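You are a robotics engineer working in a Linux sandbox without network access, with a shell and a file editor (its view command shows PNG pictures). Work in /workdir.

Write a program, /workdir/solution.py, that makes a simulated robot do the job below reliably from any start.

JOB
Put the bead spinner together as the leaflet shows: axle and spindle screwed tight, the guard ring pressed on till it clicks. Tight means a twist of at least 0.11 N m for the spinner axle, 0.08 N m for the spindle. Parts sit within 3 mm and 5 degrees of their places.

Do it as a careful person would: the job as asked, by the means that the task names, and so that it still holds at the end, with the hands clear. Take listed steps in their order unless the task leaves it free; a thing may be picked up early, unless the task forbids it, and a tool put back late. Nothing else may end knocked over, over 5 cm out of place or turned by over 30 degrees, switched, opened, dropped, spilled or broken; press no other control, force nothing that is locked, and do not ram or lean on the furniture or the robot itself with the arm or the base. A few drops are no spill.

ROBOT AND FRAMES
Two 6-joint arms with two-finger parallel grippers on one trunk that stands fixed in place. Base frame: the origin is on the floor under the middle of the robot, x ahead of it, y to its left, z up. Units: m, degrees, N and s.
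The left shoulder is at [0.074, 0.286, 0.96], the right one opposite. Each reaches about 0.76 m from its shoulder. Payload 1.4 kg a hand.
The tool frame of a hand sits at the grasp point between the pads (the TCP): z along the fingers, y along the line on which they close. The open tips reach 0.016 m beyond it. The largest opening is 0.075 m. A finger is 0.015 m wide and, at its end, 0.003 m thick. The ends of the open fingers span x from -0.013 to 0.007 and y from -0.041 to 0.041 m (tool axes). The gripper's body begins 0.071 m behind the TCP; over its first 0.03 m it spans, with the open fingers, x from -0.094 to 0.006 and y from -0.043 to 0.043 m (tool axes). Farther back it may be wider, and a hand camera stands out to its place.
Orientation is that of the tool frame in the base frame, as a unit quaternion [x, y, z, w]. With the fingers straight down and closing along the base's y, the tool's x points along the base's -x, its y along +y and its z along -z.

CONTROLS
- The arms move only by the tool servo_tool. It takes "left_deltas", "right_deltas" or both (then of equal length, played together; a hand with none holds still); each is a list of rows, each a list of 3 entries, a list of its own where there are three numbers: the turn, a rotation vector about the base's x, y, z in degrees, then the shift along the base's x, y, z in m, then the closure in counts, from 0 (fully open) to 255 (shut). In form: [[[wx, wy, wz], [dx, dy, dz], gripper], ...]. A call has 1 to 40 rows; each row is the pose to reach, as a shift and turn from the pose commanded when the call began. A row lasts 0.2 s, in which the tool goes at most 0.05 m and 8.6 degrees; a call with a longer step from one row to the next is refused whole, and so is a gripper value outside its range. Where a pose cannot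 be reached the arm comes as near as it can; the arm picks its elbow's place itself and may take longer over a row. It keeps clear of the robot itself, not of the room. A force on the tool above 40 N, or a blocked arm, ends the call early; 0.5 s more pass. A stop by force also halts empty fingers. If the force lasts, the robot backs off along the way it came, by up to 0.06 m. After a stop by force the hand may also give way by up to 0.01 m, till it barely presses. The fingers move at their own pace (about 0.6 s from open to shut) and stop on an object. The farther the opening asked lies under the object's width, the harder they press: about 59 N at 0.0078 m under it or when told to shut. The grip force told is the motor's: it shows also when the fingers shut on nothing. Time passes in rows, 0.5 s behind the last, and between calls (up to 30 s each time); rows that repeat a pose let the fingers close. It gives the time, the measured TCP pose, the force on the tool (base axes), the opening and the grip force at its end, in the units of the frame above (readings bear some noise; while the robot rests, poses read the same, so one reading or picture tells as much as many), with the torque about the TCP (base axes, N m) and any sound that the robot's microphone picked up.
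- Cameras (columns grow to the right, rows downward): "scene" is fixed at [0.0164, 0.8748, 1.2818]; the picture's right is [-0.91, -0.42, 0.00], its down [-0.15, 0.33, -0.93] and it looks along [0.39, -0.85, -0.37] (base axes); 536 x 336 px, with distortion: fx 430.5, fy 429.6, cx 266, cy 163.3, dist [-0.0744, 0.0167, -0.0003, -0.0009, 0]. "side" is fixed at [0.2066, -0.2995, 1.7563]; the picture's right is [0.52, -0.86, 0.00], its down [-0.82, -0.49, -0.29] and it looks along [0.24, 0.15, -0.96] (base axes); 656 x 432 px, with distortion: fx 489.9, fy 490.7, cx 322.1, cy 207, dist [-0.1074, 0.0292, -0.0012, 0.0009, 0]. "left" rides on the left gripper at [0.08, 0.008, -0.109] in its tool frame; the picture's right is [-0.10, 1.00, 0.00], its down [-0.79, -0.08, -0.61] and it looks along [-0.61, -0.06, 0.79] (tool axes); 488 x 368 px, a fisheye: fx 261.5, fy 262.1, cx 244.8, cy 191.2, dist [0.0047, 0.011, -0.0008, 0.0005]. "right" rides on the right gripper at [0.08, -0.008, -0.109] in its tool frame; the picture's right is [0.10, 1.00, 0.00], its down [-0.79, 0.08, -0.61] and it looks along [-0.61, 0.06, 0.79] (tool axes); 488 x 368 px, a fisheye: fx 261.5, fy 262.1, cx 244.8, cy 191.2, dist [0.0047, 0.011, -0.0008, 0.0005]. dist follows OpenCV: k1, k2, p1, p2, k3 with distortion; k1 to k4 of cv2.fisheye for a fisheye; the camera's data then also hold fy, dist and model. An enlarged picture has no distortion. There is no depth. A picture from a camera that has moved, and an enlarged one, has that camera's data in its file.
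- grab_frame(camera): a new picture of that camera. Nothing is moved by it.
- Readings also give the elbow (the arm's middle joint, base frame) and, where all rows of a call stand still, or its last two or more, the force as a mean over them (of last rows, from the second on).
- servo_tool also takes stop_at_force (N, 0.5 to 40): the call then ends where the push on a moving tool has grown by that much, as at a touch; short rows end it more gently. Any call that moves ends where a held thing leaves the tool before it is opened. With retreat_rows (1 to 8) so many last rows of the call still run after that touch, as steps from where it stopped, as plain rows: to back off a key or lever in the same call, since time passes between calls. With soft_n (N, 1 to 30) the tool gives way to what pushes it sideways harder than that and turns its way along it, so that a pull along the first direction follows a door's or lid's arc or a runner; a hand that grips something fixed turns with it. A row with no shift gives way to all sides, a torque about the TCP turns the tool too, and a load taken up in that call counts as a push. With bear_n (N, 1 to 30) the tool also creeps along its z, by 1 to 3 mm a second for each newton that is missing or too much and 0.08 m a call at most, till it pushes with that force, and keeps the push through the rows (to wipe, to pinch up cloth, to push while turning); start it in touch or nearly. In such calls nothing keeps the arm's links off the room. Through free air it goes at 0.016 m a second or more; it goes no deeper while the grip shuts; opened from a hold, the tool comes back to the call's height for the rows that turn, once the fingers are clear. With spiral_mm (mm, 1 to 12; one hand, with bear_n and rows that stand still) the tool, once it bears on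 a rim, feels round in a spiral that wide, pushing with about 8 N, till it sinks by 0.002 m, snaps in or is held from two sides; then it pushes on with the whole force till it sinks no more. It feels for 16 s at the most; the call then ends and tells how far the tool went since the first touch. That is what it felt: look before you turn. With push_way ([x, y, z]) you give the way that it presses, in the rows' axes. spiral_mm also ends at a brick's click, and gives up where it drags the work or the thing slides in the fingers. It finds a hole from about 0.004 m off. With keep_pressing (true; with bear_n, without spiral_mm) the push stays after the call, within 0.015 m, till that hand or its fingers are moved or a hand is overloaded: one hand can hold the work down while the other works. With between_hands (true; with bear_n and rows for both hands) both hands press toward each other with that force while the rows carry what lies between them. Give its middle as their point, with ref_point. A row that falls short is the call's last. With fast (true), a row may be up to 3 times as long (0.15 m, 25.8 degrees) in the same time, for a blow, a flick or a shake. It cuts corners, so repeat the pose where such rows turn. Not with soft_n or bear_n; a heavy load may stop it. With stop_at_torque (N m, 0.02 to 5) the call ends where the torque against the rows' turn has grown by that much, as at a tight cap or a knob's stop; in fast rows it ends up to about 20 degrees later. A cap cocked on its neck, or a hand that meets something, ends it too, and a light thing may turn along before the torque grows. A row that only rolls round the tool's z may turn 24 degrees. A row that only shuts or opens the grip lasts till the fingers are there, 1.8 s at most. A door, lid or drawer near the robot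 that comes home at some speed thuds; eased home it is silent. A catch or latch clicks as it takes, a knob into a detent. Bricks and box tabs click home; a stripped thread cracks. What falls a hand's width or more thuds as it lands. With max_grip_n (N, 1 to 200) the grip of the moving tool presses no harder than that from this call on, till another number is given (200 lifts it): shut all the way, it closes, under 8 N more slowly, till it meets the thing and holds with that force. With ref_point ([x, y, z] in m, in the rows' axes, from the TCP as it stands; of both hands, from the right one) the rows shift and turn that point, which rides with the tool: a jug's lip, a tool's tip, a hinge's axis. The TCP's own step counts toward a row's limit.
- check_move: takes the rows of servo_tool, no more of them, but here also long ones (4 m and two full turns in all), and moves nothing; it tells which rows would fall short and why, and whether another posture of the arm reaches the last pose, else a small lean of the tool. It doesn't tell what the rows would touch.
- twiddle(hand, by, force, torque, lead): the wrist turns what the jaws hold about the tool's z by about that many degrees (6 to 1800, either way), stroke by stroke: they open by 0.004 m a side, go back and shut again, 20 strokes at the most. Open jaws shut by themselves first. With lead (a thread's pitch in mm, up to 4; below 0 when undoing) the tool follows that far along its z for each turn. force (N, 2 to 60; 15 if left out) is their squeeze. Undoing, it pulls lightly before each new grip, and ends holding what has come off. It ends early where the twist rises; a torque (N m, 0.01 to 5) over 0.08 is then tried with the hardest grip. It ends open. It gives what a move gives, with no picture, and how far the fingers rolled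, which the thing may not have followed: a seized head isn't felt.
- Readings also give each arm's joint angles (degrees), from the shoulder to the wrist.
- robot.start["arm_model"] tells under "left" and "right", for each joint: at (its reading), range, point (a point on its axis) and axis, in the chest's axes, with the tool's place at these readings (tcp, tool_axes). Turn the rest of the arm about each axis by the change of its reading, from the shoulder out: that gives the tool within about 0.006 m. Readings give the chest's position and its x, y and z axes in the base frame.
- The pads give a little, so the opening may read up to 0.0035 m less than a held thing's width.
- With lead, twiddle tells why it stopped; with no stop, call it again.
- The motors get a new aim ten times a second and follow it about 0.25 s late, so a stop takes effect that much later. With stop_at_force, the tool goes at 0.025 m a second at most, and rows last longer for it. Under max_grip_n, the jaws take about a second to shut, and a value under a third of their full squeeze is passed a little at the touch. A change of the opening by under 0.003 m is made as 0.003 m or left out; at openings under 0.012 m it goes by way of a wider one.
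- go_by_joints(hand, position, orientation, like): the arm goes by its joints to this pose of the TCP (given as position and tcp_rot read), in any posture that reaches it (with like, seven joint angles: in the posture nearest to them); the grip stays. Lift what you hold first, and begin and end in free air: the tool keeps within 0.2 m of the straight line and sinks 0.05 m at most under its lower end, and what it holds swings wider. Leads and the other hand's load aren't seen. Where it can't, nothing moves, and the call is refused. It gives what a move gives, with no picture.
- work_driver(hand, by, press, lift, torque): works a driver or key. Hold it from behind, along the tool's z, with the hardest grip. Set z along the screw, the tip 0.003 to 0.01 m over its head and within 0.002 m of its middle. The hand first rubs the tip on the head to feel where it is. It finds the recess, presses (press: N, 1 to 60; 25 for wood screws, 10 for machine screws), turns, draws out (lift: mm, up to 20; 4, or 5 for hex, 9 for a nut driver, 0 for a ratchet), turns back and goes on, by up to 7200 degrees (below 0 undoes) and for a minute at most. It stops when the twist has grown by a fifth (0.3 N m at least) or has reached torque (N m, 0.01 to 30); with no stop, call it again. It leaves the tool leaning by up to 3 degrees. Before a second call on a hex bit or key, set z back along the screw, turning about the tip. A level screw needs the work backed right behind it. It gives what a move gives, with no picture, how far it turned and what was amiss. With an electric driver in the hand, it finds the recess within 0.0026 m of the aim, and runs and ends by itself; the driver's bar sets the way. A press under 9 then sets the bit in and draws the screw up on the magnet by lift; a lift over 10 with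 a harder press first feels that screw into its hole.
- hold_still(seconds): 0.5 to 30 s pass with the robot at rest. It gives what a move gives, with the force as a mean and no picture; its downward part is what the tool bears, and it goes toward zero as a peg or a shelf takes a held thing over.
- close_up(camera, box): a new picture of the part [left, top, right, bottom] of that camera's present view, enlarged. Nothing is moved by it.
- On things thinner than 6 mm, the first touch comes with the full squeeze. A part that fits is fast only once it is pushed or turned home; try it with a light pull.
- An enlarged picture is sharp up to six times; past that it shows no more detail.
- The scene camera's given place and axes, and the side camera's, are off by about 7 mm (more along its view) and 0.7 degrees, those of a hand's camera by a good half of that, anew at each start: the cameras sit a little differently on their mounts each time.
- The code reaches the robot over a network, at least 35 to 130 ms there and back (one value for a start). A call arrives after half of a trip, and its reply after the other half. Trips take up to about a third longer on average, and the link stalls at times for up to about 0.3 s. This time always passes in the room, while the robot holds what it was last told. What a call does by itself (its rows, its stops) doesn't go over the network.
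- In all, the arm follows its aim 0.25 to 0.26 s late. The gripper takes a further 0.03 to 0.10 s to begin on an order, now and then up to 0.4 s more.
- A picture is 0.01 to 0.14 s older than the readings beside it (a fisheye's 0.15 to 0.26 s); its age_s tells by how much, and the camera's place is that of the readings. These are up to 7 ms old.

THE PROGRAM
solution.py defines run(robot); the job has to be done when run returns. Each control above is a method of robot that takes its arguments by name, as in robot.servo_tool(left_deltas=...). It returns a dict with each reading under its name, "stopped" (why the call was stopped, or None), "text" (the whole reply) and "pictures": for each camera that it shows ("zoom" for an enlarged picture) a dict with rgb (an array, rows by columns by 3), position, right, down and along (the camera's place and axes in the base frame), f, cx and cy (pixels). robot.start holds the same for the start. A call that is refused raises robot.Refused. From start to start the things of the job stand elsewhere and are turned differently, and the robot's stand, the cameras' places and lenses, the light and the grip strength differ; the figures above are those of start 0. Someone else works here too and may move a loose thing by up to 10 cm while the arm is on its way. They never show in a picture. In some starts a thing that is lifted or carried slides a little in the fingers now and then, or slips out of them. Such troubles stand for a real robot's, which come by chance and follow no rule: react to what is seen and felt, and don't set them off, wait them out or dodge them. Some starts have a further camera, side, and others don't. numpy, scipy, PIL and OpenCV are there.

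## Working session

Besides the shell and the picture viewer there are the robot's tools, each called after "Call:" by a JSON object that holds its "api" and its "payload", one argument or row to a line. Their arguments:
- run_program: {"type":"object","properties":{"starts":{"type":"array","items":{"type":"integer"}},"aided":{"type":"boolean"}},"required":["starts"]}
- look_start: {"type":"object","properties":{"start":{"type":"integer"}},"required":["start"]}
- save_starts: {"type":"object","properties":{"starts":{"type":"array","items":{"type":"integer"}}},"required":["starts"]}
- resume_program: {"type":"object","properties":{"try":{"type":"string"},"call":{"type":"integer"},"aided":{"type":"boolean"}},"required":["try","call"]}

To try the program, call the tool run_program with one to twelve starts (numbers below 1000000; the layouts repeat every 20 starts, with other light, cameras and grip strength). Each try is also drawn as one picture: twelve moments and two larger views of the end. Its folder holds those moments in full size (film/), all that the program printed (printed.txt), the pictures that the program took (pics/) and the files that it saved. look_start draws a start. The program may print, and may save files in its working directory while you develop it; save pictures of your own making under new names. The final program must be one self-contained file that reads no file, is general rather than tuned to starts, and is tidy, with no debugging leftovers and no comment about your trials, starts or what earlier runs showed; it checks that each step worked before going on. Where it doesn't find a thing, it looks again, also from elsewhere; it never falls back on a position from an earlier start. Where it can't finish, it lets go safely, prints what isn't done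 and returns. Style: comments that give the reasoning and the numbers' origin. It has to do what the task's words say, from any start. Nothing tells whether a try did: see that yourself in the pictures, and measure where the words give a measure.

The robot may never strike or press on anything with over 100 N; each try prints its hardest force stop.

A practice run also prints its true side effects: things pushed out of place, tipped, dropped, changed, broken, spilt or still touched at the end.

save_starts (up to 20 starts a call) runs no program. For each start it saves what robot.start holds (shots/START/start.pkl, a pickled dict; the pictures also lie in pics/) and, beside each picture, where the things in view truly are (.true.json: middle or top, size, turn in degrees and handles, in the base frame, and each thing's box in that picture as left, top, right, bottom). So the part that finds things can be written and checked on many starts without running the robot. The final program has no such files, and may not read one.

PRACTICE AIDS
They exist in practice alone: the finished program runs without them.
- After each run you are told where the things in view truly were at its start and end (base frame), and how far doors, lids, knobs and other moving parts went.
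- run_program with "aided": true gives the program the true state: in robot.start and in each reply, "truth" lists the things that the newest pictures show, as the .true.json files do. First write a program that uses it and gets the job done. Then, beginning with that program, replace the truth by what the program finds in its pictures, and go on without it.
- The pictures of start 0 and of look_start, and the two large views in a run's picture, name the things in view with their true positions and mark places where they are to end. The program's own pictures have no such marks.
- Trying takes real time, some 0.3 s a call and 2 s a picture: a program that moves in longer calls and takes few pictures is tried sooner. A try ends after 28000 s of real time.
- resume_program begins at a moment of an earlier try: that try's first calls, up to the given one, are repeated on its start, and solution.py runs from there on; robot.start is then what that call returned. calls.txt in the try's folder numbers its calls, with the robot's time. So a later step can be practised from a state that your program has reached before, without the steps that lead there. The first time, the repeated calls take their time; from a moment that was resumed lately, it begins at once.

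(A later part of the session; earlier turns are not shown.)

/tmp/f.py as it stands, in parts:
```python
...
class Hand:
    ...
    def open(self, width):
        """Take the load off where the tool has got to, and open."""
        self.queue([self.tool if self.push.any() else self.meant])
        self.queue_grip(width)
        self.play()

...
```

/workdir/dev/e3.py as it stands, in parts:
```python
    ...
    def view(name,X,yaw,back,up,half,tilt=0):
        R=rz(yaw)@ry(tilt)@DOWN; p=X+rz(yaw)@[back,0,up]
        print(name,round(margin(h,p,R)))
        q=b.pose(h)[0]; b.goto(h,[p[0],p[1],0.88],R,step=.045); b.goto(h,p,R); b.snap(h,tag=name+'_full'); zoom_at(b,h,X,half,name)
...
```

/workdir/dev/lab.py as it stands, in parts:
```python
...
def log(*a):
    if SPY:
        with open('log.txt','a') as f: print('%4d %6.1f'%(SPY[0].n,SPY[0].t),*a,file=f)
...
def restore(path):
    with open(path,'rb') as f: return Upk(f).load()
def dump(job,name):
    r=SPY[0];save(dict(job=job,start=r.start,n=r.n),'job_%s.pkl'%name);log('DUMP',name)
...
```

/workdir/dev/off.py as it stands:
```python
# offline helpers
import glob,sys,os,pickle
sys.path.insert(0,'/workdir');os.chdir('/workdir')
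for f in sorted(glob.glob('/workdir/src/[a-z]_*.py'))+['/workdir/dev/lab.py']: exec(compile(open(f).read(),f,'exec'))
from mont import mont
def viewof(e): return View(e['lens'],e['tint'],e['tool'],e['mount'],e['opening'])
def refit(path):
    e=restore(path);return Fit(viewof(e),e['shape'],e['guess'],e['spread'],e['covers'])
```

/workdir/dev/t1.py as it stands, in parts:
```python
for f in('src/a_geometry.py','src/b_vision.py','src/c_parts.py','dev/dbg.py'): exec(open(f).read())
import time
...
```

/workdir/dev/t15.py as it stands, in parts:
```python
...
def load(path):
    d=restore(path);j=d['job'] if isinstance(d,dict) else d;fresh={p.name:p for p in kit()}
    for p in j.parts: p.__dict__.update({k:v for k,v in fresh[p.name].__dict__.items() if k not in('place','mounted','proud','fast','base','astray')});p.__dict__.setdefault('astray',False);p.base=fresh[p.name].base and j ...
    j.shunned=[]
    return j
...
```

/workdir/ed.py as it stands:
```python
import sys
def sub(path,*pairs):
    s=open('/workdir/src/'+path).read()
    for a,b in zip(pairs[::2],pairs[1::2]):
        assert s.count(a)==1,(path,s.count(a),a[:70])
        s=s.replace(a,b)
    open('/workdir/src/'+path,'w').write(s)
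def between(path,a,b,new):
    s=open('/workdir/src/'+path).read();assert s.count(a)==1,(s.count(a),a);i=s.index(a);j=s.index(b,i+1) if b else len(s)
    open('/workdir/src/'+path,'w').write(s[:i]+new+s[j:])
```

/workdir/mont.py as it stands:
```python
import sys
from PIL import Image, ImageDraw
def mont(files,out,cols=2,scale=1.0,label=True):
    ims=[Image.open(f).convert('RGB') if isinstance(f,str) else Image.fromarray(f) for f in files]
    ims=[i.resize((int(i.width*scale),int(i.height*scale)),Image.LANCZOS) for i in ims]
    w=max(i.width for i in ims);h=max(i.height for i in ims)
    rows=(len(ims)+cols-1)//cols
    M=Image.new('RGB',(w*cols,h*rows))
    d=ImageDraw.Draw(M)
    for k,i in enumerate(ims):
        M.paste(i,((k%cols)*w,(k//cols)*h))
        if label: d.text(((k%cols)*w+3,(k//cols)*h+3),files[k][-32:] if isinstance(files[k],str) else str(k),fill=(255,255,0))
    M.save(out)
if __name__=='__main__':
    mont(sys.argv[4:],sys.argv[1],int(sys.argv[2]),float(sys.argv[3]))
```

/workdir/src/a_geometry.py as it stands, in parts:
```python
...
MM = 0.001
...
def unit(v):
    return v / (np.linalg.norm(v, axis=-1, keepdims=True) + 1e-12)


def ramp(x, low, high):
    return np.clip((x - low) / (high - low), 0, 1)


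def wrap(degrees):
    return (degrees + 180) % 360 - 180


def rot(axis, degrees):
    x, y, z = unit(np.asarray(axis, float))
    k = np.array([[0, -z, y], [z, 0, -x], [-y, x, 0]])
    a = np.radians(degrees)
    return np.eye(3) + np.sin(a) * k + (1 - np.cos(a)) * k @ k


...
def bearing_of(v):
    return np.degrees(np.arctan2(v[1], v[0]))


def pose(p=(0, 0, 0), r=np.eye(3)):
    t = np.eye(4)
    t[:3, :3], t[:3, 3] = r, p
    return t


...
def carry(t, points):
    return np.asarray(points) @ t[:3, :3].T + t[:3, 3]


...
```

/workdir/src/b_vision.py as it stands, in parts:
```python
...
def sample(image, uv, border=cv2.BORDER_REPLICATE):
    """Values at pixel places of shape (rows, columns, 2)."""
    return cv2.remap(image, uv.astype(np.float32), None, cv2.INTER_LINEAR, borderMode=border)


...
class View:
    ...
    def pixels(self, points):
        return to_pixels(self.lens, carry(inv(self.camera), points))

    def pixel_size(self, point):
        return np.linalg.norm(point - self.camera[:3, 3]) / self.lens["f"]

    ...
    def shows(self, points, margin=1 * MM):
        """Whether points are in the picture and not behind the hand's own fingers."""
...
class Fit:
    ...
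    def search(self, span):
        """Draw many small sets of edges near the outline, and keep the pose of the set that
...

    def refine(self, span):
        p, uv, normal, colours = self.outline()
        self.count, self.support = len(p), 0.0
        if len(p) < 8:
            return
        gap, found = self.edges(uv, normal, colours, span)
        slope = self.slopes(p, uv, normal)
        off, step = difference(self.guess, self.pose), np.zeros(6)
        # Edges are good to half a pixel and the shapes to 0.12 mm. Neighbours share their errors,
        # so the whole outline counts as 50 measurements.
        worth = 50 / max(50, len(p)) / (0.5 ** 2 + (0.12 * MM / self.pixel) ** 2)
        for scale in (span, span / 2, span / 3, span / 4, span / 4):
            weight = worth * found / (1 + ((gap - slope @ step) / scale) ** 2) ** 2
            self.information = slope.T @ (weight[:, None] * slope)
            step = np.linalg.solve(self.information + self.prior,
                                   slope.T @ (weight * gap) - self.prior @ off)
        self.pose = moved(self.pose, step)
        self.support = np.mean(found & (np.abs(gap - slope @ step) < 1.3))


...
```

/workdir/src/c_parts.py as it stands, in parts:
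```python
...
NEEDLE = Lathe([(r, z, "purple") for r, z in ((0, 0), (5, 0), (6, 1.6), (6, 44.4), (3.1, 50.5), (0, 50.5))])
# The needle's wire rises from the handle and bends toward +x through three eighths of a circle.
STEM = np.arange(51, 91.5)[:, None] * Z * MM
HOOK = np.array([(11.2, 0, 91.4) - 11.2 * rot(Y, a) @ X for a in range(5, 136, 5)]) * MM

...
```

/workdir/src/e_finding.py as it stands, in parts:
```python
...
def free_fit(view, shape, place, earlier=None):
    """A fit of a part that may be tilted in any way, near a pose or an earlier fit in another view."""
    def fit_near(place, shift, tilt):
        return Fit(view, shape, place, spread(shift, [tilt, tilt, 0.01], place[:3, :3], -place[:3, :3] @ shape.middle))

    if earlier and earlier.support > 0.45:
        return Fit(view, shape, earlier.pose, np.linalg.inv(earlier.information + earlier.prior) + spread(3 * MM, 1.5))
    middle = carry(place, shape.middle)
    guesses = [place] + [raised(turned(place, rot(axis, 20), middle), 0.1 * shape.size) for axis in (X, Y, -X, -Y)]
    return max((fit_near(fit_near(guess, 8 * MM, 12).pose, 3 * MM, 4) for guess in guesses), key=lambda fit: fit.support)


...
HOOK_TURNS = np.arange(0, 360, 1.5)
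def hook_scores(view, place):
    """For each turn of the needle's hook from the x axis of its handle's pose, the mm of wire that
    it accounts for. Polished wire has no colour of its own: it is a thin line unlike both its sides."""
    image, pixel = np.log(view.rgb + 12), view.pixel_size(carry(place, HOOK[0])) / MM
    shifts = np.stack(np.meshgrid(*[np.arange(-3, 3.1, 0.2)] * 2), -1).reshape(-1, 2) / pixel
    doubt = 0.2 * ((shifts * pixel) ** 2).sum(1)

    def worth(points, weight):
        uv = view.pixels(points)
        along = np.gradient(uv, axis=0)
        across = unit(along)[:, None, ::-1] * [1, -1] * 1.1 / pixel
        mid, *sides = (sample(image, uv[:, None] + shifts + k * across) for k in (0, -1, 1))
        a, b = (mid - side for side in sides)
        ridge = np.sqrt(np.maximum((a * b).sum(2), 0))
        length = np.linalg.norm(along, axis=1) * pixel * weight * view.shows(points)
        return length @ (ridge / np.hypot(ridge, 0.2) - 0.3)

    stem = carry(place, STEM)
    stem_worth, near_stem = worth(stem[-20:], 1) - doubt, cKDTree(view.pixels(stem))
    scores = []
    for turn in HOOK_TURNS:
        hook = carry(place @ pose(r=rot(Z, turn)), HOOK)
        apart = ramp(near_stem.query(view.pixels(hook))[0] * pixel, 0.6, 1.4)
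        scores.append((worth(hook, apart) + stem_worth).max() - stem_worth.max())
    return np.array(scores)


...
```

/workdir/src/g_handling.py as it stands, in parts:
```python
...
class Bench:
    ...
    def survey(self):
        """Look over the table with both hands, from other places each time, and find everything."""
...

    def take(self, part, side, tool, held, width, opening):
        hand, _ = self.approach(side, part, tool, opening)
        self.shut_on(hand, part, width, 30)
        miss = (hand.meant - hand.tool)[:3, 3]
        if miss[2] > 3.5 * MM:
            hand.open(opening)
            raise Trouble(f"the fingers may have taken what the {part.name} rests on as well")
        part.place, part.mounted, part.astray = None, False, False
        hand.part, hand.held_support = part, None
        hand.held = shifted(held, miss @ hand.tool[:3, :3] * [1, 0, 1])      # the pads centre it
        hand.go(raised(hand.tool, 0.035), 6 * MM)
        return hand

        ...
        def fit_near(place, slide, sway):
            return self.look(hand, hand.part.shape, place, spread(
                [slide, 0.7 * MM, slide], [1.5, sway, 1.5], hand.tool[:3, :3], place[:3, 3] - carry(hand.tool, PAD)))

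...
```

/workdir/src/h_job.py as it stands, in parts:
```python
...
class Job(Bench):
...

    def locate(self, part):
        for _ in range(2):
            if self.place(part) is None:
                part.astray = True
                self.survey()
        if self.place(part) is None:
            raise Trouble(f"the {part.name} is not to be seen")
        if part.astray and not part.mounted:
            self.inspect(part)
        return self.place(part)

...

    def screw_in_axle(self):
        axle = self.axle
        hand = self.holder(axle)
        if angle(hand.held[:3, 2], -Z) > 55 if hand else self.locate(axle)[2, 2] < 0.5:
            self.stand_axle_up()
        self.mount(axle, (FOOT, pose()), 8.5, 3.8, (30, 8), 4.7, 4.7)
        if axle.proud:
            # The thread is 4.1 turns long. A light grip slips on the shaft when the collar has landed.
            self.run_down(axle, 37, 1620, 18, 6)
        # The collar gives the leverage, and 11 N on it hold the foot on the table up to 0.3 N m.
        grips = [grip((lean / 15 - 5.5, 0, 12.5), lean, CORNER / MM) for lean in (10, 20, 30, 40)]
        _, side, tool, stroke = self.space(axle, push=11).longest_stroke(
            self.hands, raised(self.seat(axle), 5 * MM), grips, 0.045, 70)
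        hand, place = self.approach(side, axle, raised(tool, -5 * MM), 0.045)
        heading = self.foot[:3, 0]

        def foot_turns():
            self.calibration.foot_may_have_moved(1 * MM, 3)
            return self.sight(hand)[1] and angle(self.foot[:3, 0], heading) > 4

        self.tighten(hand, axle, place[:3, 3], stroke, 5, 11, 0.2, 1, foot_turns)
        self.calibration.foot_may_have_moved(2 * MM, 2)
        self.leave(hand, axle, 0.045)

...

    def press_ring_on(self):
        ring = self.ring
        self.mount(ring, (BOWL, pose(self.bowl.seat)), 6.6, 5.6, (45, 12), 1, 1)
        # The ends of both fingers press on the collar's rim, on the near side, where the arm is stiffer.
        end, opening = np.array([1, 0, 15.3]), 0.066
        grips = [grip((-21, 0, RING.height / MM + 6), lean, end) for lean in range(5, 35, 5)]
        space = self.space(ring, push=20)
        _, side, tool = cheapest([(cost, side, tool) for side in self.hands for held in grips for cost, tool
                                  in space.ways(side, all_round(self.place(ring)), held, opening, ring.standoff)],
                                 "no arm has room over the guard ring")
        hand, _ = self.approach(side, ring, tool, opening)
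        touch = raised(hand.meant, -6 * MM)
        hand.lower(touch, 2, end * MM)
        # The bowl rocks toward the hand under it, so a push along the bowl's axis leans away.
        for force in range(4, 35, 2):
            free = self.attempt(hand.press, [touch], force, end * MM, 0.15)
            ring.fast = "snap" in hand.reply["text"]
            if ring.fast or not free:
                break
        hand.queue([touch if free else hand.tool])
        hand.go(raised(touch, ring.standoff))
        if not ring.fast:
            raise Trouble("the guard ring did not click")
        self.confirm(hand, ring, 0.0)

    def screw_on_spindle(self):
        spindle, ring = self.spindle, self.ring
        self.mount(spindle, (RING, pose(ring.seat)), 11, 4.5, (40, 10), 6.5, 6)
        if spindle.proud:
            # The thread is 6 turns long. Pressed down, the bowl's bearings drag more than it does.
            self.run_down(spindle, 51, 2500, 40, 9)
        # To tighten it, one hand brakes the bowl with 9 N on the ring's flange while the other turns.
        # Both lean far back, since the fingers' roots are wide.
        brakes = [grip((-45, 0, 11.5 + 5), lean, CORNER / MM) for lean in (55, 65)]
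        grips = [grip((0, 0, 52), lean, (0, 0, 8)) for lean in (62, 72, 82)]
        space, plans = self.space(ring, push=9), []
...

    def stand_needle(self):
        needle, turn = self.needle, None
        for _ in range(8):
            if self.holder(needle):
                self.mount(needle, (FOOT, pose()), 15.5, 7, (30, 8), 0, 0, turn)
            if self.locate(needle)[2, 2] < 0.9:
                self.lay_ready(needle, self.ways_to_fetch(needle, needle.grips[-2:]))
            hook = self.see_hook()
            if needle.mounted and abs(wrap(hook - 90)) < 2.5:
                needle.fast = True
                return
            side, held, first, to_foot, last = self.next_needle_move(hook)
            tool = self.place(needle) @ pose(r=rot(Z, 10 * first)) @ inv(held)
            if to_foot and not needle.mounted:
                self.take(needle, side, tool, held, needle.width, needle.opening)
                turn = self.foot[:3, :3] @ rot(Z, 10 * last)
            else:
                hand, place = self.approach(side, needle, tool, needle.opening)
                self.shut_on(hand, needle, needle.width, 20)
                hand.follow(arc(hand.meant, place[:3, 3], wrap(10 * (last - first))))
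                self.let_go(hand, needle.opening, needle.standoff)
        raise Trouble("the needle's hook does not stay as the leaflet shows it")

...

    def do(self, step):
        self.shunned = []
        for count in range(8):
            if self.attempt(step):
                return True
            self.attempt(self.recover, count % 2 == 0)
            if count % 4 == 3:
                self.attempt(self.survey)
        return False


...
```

```bash
cd /workdir; grep -h "HOOK\|hookview" runs/062_start23[0-2]/log.txt | cut -c1-220 | head -40; cat dev/lab.py | head -150
```

```text
 506 1038.4 hookview 201.0 12.2 0.4 hd -70
 508 1044.5 hookview 208.5 5.5 3.7 hd 78
 508 1044.5 HOOK 206.8 world -153.2 T:needle [0.475, -0.275] y111 t0 z0.744 T:r foot [0.459, -0.089] y-90 t0 z0.74
 521 1074.5 hookview 273.0 10.6 1.0 hd -70
 539 1117.6 hookview 273.0 7.9 5.5 hd 4
 541 1122.0 hookview 273.0 11.0 -0.4 hd -72
 541 1122.0 HOOK 272.7 world -87.3 T:needle [0.484, -0.282] y-179 t0 z0.744 T:r foot [0.459, -0.089] y-90 t0 z0.74
 568 1161.4 hookview 90.0 14.6 2.0 hd 21
 571 1166.4 hookview 88.5 11.3 1.2 hd -54
 571 1166.4 HOOK 90.8 world 1.5 T:needle [0.465, -0.152] y-90 t0 z0.745 T:r foot [0.459, -0.089] y-90 t0 z0.74
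 517 1067.2 hookview 204.0 11.6 1.3 hd -59
 519 1073.8 hookview 202.5 12.8 0.9 hd 89
 519 1073.8 HOOK 204.3 world -155.7 T:needle [0.42, -0.207] y113 t0 z0.744 T:r foot [0.412, -0.057] y-85 t0 z0.74
 532 1103.5 hookview 264.0 11.6 1.5 hd -60
 534 1109.7 hookview 262.5 6.9 -2.1 hd 88
 534 1109.7 HOOK 262.7 world -97.3 T:needle [0.427, -0.215] y173 t0 z0.744 T:r foot [0.412, -0.057] y-85 t0 z0.74
 568 1160.7 hookview 91.5 12.2 0.3 hd -49
 571 1167.6 hookview 88.5 14.7 1.7 hd -259
 571 1167.6 HOOK 90.8 world 5.8 T:needle [0.425, -0.119] y-85 t0 z0.745 T:r foot [0.412, -0.057] y-85 t0 z0.74
 523 1038.8 hookview 199.5 3.4 3.1 hd 17
 525 1042.5 hookview 195.0 15.3 5.8 hd 68
 525 1042.5 HOOK 198.2 world -161.8 T:needle [0.603, -0.126] y109 t0 z0.744 T:r foot [0.563, 0.035] y-99 t0 z0.74
 540 1070.0 hookview 238.5 13.9 8.4 hd 18
 542 1073.5 hookview 244.5 8.4 4.0 hd 68
 542 1073.5 HOOK 239.1 world -120.9 T:needle [0.606, -0.131] y149 t0 z0.744 T:r foot [0.563, 0.035] y-99 t0 z0.74
 585 1132.2 hookview 88.5 12.5 6.5 hd 29
 589 1144.5 hookview 84.0 10.9 5.0 hd -34
 589 1144.5 HOOK 84.2 world -15.0 T:needle [0.561, -0.029] y-100 t0 z0.745 T:r foot [0.563, 0.035] y-99 t0 z0.74
 604 1176.5 hookview 94.5 10.7 7.4 hd 29
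 608 1188.7 hookview 88.5 11.0 5.2 hd -34
 608 1188.7 HOOK 90.0 world -9.3 T:needle [0.56, -0.028] y-95 t0 z0.745 T:r foot [0.563, 0.035] y-99 t0 z0.74


# ---- development helpers
import pickle,time,sys,os,traceback
np.set_printoptions(precision=2,suppress=True,linewidth=170)
def overlay(fits,scale=1,gamma=0.8,view=None):
    v=view or fits[0].view;im=cv2.resize((255*(v.lens['rgb']/255.)**gamma).astype(np.uint8),None,fx=scale,fy=scale,interpolation=cv2.INTER_CUBIC)
    for k,f in enumerate(fits):
        p,uv,n,c=f.outline()
        if len(p)<2: continue
        g,ok=f.edges(uv,n,c,3)
        for u,o,gg in zip(uv,ok,g):
            x,y=(int(round(t)) for t in (u+.5)*scale-.5)
            cv2.rectangle(im,(x,y),(x+1,y+1),(0,255,255) if o and abs(gg)<1.3 else (255,0,255),-1)
        cv2.putText(im,'%.2f/%d'%(f.support,f.count),(30,28+14*k),0,0.45,(255,255,0),1)
    return im
NPIC=[0];SPY=[]
def keep(im,tag=''):
    im=np.ascontiguousarray(im);cv2.putText(im,tag,(30,14),0,0.45,(255,255,0),1);cv2.imwrite('o%03d.jpg'%NPIC[0],im[...,::-1]);NPIC[0]+=1;return NPIC[0]-1
def mm(d): return np.round(np.array(d)*([1e3]*3+[1]*3)[:len(d)],1)
def log(*a):
    if SPY:
        with open('log.txt','a') as f: print('%4d %6.1f'%(SPY[0].n,SPY[0].t),*a,file=f)
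class Spy:
    """wraps the robot: remembers truths and texts"""
    def __init__(s,robot,n=0): SPY[:]=[s];s._r=robot;s.start=robot.start;s.Refused=robot.Refused;s.truth={};s._see(robot.start);s.f=open('replies.txt','w');s.t=robot.start.get('t',0);s.n=n
    def _see(s,r):
        seen={}
        for t in r.get('truth') or []: seen.setdefault(t['name'],[]).append(t)
        s.truth.update(seen);s.seen=seen
    def __getattr__(s,n):
        def call(**k):
            s.n+=1;r=getattr(s._r,n)(**k)
            if r.get('truth'): s._see(r)
            s.t=r.get('t',s.t)
            s.f.write('--- %d %s %s\n%s\n'%(s.n,n,{a:(b if 'deltas' not in a else (len(b),np.round(b[-1][0],1),np.round(np.array(b[-1][1])*1e3,1),b[-1][2])) for a,b in k.items()},r['text'][:1500]));s.f.flush()
            odd=[l for l in r['text'].split('\n') if not l.startswith(('left_','right_','chest','t:','left joints','right joints','stops so far'))]
            if odd and n in('servo_tool','hold_still'): log('SAID',' | '.join(odd)[:250])
            return r
        return call
def tell(*names):
    r=SPY[0]
    return ' '.join('T:%s %s y%d t%d z%s'%(n[-6:],t['centre'][:2],t['yaw'],t['tilt'],t['foot_top_z'][0]) for n in names for t in r.seen.get(n,[]))
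SHAPES={k:v for k,v in list(globals().items()) if k.isupper() and hasattr(v,'outline')}
def shape_name(sh): return next((k for k,v in SHAPES.items() if v is sh),type(sh).__name__)
class Pk(pickle.Pickler):
    def persistent_id(s,o):
        if isinstance(o,Spy): return 'robot'
        if isinstance(o,type) and o.__name__ in globals() and globals()[o.__name__] is o: return 'class:'+o.__name__
        if hasattr(o,'outline') and not isinstance(o,type) and shape_name(o) in SHAPES: return shape_name(o)
class Upk(pickle.Unpickler):
    def persistent_load(s,k): return (SPY[0] if SPY else None) if k=='robot' else globals()[k[6:]] if k.startswith('class:') else SHAPES[k]
def save(o,path,mode='wb'):
    with open(path,mode) as f: Pk(f).dump(o)
def restore(path):
    with open(path,'rb') as f: return Upk(f).load()
def dump(job,name):
    r=SPY[0];save(dict(job=job,start=r.start,n=r.n),'job_%s.pkl'%name);log('DUMP',name)
def undump(robot,path):
    r=Spy(robot);d=restore(path);r.start=d['start'];r.n=d['n'];fresh={p.name:p for p in kit()}
    for p in d['job'].parts: p.__dict__.update({k:v for k,v in fresh[p.name].__dict__.items() if k not in('place','mounted','proud','fast','base','astray')});p.__dict__.setdefault('astray',False);p.base=fresh[p.name].base and d['job'].ring
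    return d['job']
def record(f,tag):
    if not SPY: return
    v=f.view;k=keep(overlay([f]),tag)
    save(dict(lens=v.lens,tint=v.tint,tool=v.tool,mount=v.mount,opening=v.opening,shape=f.shape,guess=f.guess,spread=np.linalg.inv(f.prior),covers=f.covers,pose=f.pose,support=f.support,truth=SPY[0].seen,tag=tag),'fit%03d.pkl'%k)
    log('  o%03d'%k,tag,'%.2f/%d s%.1f'%(f.support,f.count,f.surprise),mm(difference(f.guess,f.pose)))
def wrap_method(cls,name,after):
    old=getattr(cls,name)
    def new(s,*a,**k):
        r=old(s,*a,**k);after(s,r,*a,**k);return r
    setattr(cls,name,new)
wrap_method(Bench,'look',lambda s,f,hand,shape,*a,**k:record(f,hand.side[0]+' '+shape_name(shape)))
wrap_method(Calibration,'observe',lambda s,r,hand,f:record(f,hand.side[0]+' sight'))
def _found(s,r,views):
    log('FOUND foot',mm(s.foot[:3,3])[:2],round(s.calibration.state[26]),'rack',None if s.rack is None else mm(s.rack[:3,3])[:2],*['%s %s'%(p.name[-6:],None if p.place is None else (*np.int32(mm(carry(p.place,p.shape.middle))).tolist(),int(bearing_of(p.place[:3,2])),int(angle(p.place[:3,2],Z)))) for p in s.parts if not p.mounted])
    if SPY: save(dict(views=views,job=s,truth=SPY[0].truth),'survey%d.pkl'%s.surveys)
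wrap_method(Bench,'find_all',_found)
def _plan(s,r,side,part,tool,*a,**k): log('AT',part.name,side,'hd %d lean %d room %d'%(bearing_of(-tool[:3,0]+tool[:3,2]),angle(tool[:3,2],-Z),joint_room(side,tool)),'miss',mm(difference(r[0].tool,r[0].meant))[:3])
wrap_method(Bench,'approach',_plan)
def _insp(s,r,part,hand=None): log('INSPECTED',part.name,mm(carry(part.place,part.shape.middle)),int(bearing_of(part.place[:3,2])),int(angle(part.place[:3,2],Z)),tell(TRUE[part.name]))
wrap_method(Bench,'inspect',_insp)
wrap_method(Hand,'shut',lambda s,r,*a:log('shut',s.side,s.opening))
wrap_method(Hand,'twist',lambda s,r,n:log('twist',n,round(r,2),tell('spinner axle' if s.opening>.02 else 'spindle'),tell('spinner foot' if s.opening>.02 else 'spinner bowl')))
def _press(s,r,path,force,at,slant=0):
    if s.part: log('press',force,'short',mm(carry(s.tool,at)-carry(path[-1],at)))
wrap_method(Hand,'press',_press)
TRUE={'axle':'spinner axle','first bearing':'ball bearing','second bearing':'ball bearing','sleeve':'spacer sleeve','bowl':'spinner bowl','guard ring':'guard ring','spindle':'spindle','needle':'beading needle'}
wrap_method(Bench,'confirm',lambda s,r,hand,part,proud:log('CONFIRMED',part.name,tell(TRUE[part.name],'spinner foot')))
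wrap_method(Job,'see_hook',lambda s,r:log('HOOK',round(r,1),'world',round(wrap(r+bearing_of(s.place(s.needle)[:3,0])),1),tell('beading needle','spinner foot')))
wrap_method(Job,'next_needle_move',lambda s,r,h:log('MOVE',r[0],'lean',round(angle(r[1][:3,2],-Z)),r[2:]))
_attempt=Job.attempt
def attempt(s,action,*a):
    def spy(*a):
        try: action(*a)
        except (Trouble,s.robot.Refused) as e: log('TROUBLE',e,[(f.name,f.lineno) for f in traceback.extract_tb(e.__traceback__)][1:]);raise
    return _attempt(s,spy,*a)
Job.attempt=attempt
def drive(job,first=0,last=99,only=None):
    for i,(name,step) in enumerate(job.steps()):
        if first<=i<=last and (only is None or i in only):
            dump(job,str(i));log('STEP',i,name)
            if not job.do(step): print('FAILED',name);break
    dump(job,'end')
    for hand in job.hands.values(): job.attempt(job.park,hand)
def _play(s,r,**k):
    if np.linalg.norm(s.push)>3 and not s.part and s.closure<255: log('push',np.round(s.push,1),'felt',s.reply[s.side+'_wrist_force'],'short',mm(difference(s.meant,s.tool)),'lead',mm([np.linalg.norm((chain(s.side,s.aim)[0]-chain(s.side,s.read)[0])[:3,3])]),tell('guard ring'))
wrap_method(Hand,'play',_play)
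_hs=hook_scores
def hook_scores(view,place):
    r=_hs(view,place);b=HOOK_TURNS[r.argmax()];log('hookview',b,round(r.max(),1),round(r[abs(wrap(HOOK_TURNS-b))>25].max(),1),'hd',round(bearing_of(view.tool[:3,1])-90));return r
_settle=Hand.settle
def settle(s,target,*a,**k):
    try: _settle(s,target,*a,**k)
    finally:
        m=difference(s.tool,target)[:3]
        if np.linalg.norm(m)>4*MM: log('MISS',s.side,mm(m))
Hand.settle=settle
```

```bash
cd /workdir; cat > dev/t53.py <<'E'
exec(open('/workdir/dev/off.py').read())
import re
data=[]
for f in sorted(glob.glob('runs/05[4-8]_start*/log.txt')+glob.glob('runs/06*_start*/log.txt')):
    L=open(f).read().split('\n');group=[];prev=None
    for l in L:
        m=re.search(r' o(\d+) ([lr]) NEEDLE',l)
        if m: prev=(int(m.group(1)),m.group(2))
        if 'hookview' in l: group.append(prev)
        m=re.search(r'HOOK (\S+) world (\S+) T:needle \[(\S+), (\S+)\] y(\S+) t(\d+) z(\S+)',l)
        if m:
            if int(m.group(6))<8:
                data.append(dict(run=os.path.dirname(f),views=group,true=float(m.group(5))+90,mounted=abs(float(m.group(7))-0.745)<0.0006))
            group=[]
        elif 'HOOK' in l or 'TROUBLE' in l: group=[]
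print(len(data))
def scores(view,place,k=0.2,R=11.2,H=91.4,end=135,half=1.1,soft=0.2,base=0.3):
    HOOK=np.array([(R,0,H)-R*rot(Y,a)@X for a in range(5,end+1,5)])*MM
    image, pixel = np.log(view.rgb + 12), view.pixel_size(carry(place, HOOK[0])) / MM
    shifts = np.stack(np.meshgrid(*[np.arange(-3, 3.1, 0.2)] * 2), -1).reshape(-1, 2) / pixel
    doubt = k * ((shifts * pixel) ** 2).sum(1)
    def worth(points, weight):
        uv = view.pixels(points)
        along = np.gradient(uv, axis=0)
        across = unit(along)[:, None, ::-1] * [1, -1] * half / pixel
        mid, *sides = (sample(image, uv[:, None] + shifts + k * across) for k in (0, -1, 1))
        a, b = (mid - side for side in sides)
        ridge = np.sqrt(np.maximum((a * b).sum(2), 0))
        length = np.linalg.norm(along, axis=1) * pixel * weight * view.shows(points)
        return length @ (ridge / np.hypot(ridge, soft) - base)
    stem = carry(place, STEM)
    stem_worth, near_stem = worth(stem[-20:], 1) - doubt, cKDTree(view.pixels(stem))
    out = []
    for turn in HOOK_TURNS:
        hook = carry(place @ pose(r=rot(Z, turn)), HOOK)
        apart = ramp(near_stem.query(view.pixels(hook))[0] * pixel, 0.6, 1.4)
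        out.append((worth(hook, apart) + stem_worth).max() - stem_worth.max())
    return np.array(out)
P=[eval('dict(%s)'%a) for a in sys.argv[2:]]
res=[[] for _ in P]
for d in data[int(sys.argv[1])::2]:
    es=[restore('%s/fit%03d.pkl'%(d['run'],k)) for k,_ in d['views']]
    vs=[(viewof(e),e['pose']) for e in es]
    for r,k in zip(res,P):
        S=[scores(v,p,**k) for v,p in vs];s=sum(S)
        best=HOOK_TURNS[s.argmax()];off=wrap(HOOK_TURNS-best)
        est=best+np.average(off,weights=np.exp((s-s.max())/0.4)*(abs(off)<12))
        r.append((wrap(est+bearing_of(vs[-1][1][:3,0])-d['true']),s.max(),s.max()-s[abs(off)>25].max(),d['mounted'],len(vs)))
pickle.dump(res,open('v/t53_%s.pkl'%sys.argv[1],'wb'))
E
A=('' 'k=0.6,R=10.9,H=90.4,end=145' 'k=0.6,R=10.9,H=90.4,end=145,soft=0.1' 'k=0.6,R=10.9,H=90.4,end=145,soft=0.1,base=0.4' 'k=0.6,R=10.9,H=90.4,end=145,soft=0.05,base=0.5')
export OMP_NUM_THREADS=1 OPENBLAS_NUM_THREADS=1
(timeout 570 python dev/t53.py 0 "${A[@]}" & timeout 570 python dev/t53.py 1 "${A[@]}"; wait)
python - <<'E'
import pickle,numpy as np
R=[pickle.load(open('/workdir/v/t53_%d.pkl'%i,'rb')) for i in (0,1)]
for a,b in zip(*R):
    r=np.array(a+b);m=r[:,3]>0
    print('n',len(r),'mounted err %.2f sd %.2f max %.1f | rack err %.2f sd %.2f max %.1f | margins'%(r[m,0].mean(),r[m,0].std(),abs(r[m,0]).max(),r[~m,0].mean(),r[~m,0].std(),abs(r[~m,0]).max()),np.sort(r[:,2])[:8].round(1),'med',np.median(r[:,2]).round(1),'minscore',r[:,1].min().round(1))
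E
```

```text
125
125
n 125 mounted err -1.15 sd 1.69 max 5.0 | rack err 0.35 sd 1.55 max 5.8 | margins [ 9.6  9.6 10.  10.3 10.3 10.5 10.5 10.9] med 19.7 minscore 10.1
n 125 mounted err -0.21 sd 1.68 max 4.6 | rack err 0.64 sd 1.95 max 5.6 | margins [6.  7.8 8.2 8.3 8.9 9.3 9.4 9.5] med 19.6 minscore 7.6
n 125 mounted err -0.21 sd 1.50 max 4.6 | rack err 0.92 sd 2.29 max 7.8 | margins [3.7 4.2 7.3 7.8 8.1 8.8 9.1 9.2] med 18.9 minscore 10.9
n 125 mounted err -0.19 sd 1.51 max 4.6 | rack err 0.84 sd 2.28 max 7.8 | margins [5.2 5.5 7.9 7.9 8.8 9.1 9.7 9.9] med 18.8 minscore 7.2
n 125 mounted err -0.14 sd 1.42 max 4.8 | rack err 0.91 sd 2.36 max 7.7 | margins [4.  5.8 6.1 6.4 6.8 7.4 7.7 8. ] med 14.6 minscore 5.3
```

```bash
cd /workdir; rm -rf src_old7; cp -r src src_old7; python - <<'E'
exec(open('/workdir/ed.py').read())
sub('c_parts.py','three eighths of a circle','two fifths of a circle',
 'STEM = np.arange(51, 91.5)','STEM = np.arange(51, 90.5)',
 'HOOK = np.array([(11.2, 0, 91.4) - 11.2 * rot(Y, a) @ X for a in range(5, 136, 5)]) * MM','HOOK = np.array([(10.9, 0, 90.4) - 10.9 * rot(Y, a) @ X for a in range(5, 146, 5)]) * MM')
sub('e_finding.py','doubt = 0.2 * ((shifts * pixel) ** 2).sum(1)','doubt = 0.6 * ((shifts * pixel) ** 2).sum(1)','(ridge / np.hypot(ridge, 0.2) - 0.3)','(ridge / np.hypot(ridge, 0.1) - 0.4)')
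sub('h_job.py',"""            if needle.mounted and abs(wrap(hook - 90)) < 2.5:""","""            # The hook's turn is seen to about 1.5 degrees, and 5 are allowed.
            if needle.mounted and abs(wrap(hook - 90)) < 2.2:""")
E
awk 'length>120{print FILENAME": "FNR": "length}' src/*.py; python -m pyflakes --version; cat src/[a-z]_*.py > /tmp/final.py; python - <<'E'
import ast,re,collections
s=open('/tmp/final.py').read();t=ast.parse(s)
names=collections.Counter(re.findall(r'[A-Za-z_]\w*',s))
defs=set()
for n in ast.walk(t):
    if isinstance(n,(ast.FunctionDef,ast.ClassDef)): defs.add(n.name)
    if isinstance(n,ast.Name) and isinstance(n.ctx,ast.Store): defs.add(n.id)
    if isinstance(n,ast.Attribute) and isinstance(n.ctx,ast.Store): defs.add(n.attr)
    if isinstance(n,ast.arg): defs.add(n.arg)
    if isinstance(n,ast.alias): defs.add(n.asname or n.name)
print([d for d in defs if names[d]<2])
# locals unused per function
for f in ast.walk(t):
    if isinstance(f,ast.FunctionDef):
        st={n.id for n in ast.walk(f) if isinstance(n,ast.Name) and isinstance(n.ctx,ast.Store)}|{a.arg for a in f.args.args}
        ld={n.id for n in ast.walk(f) if isinstance(n,ast.Name) and isinstance(n.ctx,ast.Load)}
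        u=st-ld-{'_','self'}
        if u: print(f.name,u)
print([f.name for f in ast.walk(t) if isinstance(f,(ast.FunctionDef,ast.ClassDef)) and not ast.get_docstring(f) and f.end_lineno-f.lineno>8])
E
```

```text
src/e_finding.py: 110: 121
[]
clutter {'layer'}
['outline', '__init__', 'refine', '__init__', '__init__', 'take', 'locate', 'screw_in_axle', 'press_ring_on', 'screw_on_spindle', 'stand_needle', 'best']
python3.13: No module named pyflakes
```

```bash
cd /workdir; python - <<'E'
exec(open('/workdir/ed.py').read())
sub('e_finding.py',"""    return max((fit_near(fit_near(guess, 8 * MM, 12).pose, 3 * MM, 4) for guess in guesses), key=lambda fit: fit.support)
""","""    fits = [fit_near(fit_near(guess, 8 * MM, 12).pose, 3 * MM, 4) for guess in guesses]
    return max(fits, key=lambda fit: fit.support)
""")
sub('b_vision.py',"""    def refine(self, span):
""","""    def refine(self, span):
        \"\"\"Draw the outline onto the nearest edges; those that stay far off count less and less.\"\"\"
""")
sub('g_handling.py',"""    def take(self, part, side, tool, held, width, opening):
""","""    def take(self, part, side, tool, held, width, opening):
        \"\"\"Grip a loose part at this tool pose and lift it. Gives the hand.\"\"\"
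""")
sub('h_job.py',"""    def locate(self, part):
""","""    def locate(self, part):
        \"\"\"A part's pose. One that is lost is looked for anew, and then again from other places.\"\"\"
""","""    def screw_in_axle(self):
""","""    def screw_in_axle(self):
        \"\"\"Stand the axle up if it lies, start it in the insert, run it down and tighten it.\"\"\"
""","""    def press_ring_on(self):
""","""    def press_ring_on(self):
        \"\"\"Lay the ring on the bowl's rim, and press harder and harder till the microphone hears it click.\"\"\"
""","""    def screw_on_spindle(self):
""","""    def screw_on_spindle(self):
        \"\"\"Start the spindle on the bowl's stud, run it down, and tighten it with both hands.\"\"\"
""","""    def stand_needle(self):
""","""    def stand_needle(self):
        \"\"\"Look at the hook and move the needle, in turn, till it stands as the leaflet shows it.\"\"\"
""","""    def do(self, step):
""","""    def do(self, step):
        \"\"\"Whether a step got done. After a trouble it is tried again, now and then with a new survey.\"\"\"
""")
E
awk 'length>120{print FILENAME": "FNR": "length}' src/*.py; cat src/[a-z]_*.py > solution.py; python -c "import ast;ast.parse(open('solution.py').read())"; cp solution.py v/final_a.py; grep -n "open(\|pickle\|truth" solution.py | grep -v "hand.open\|def open"
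```

```text
(no output)
```

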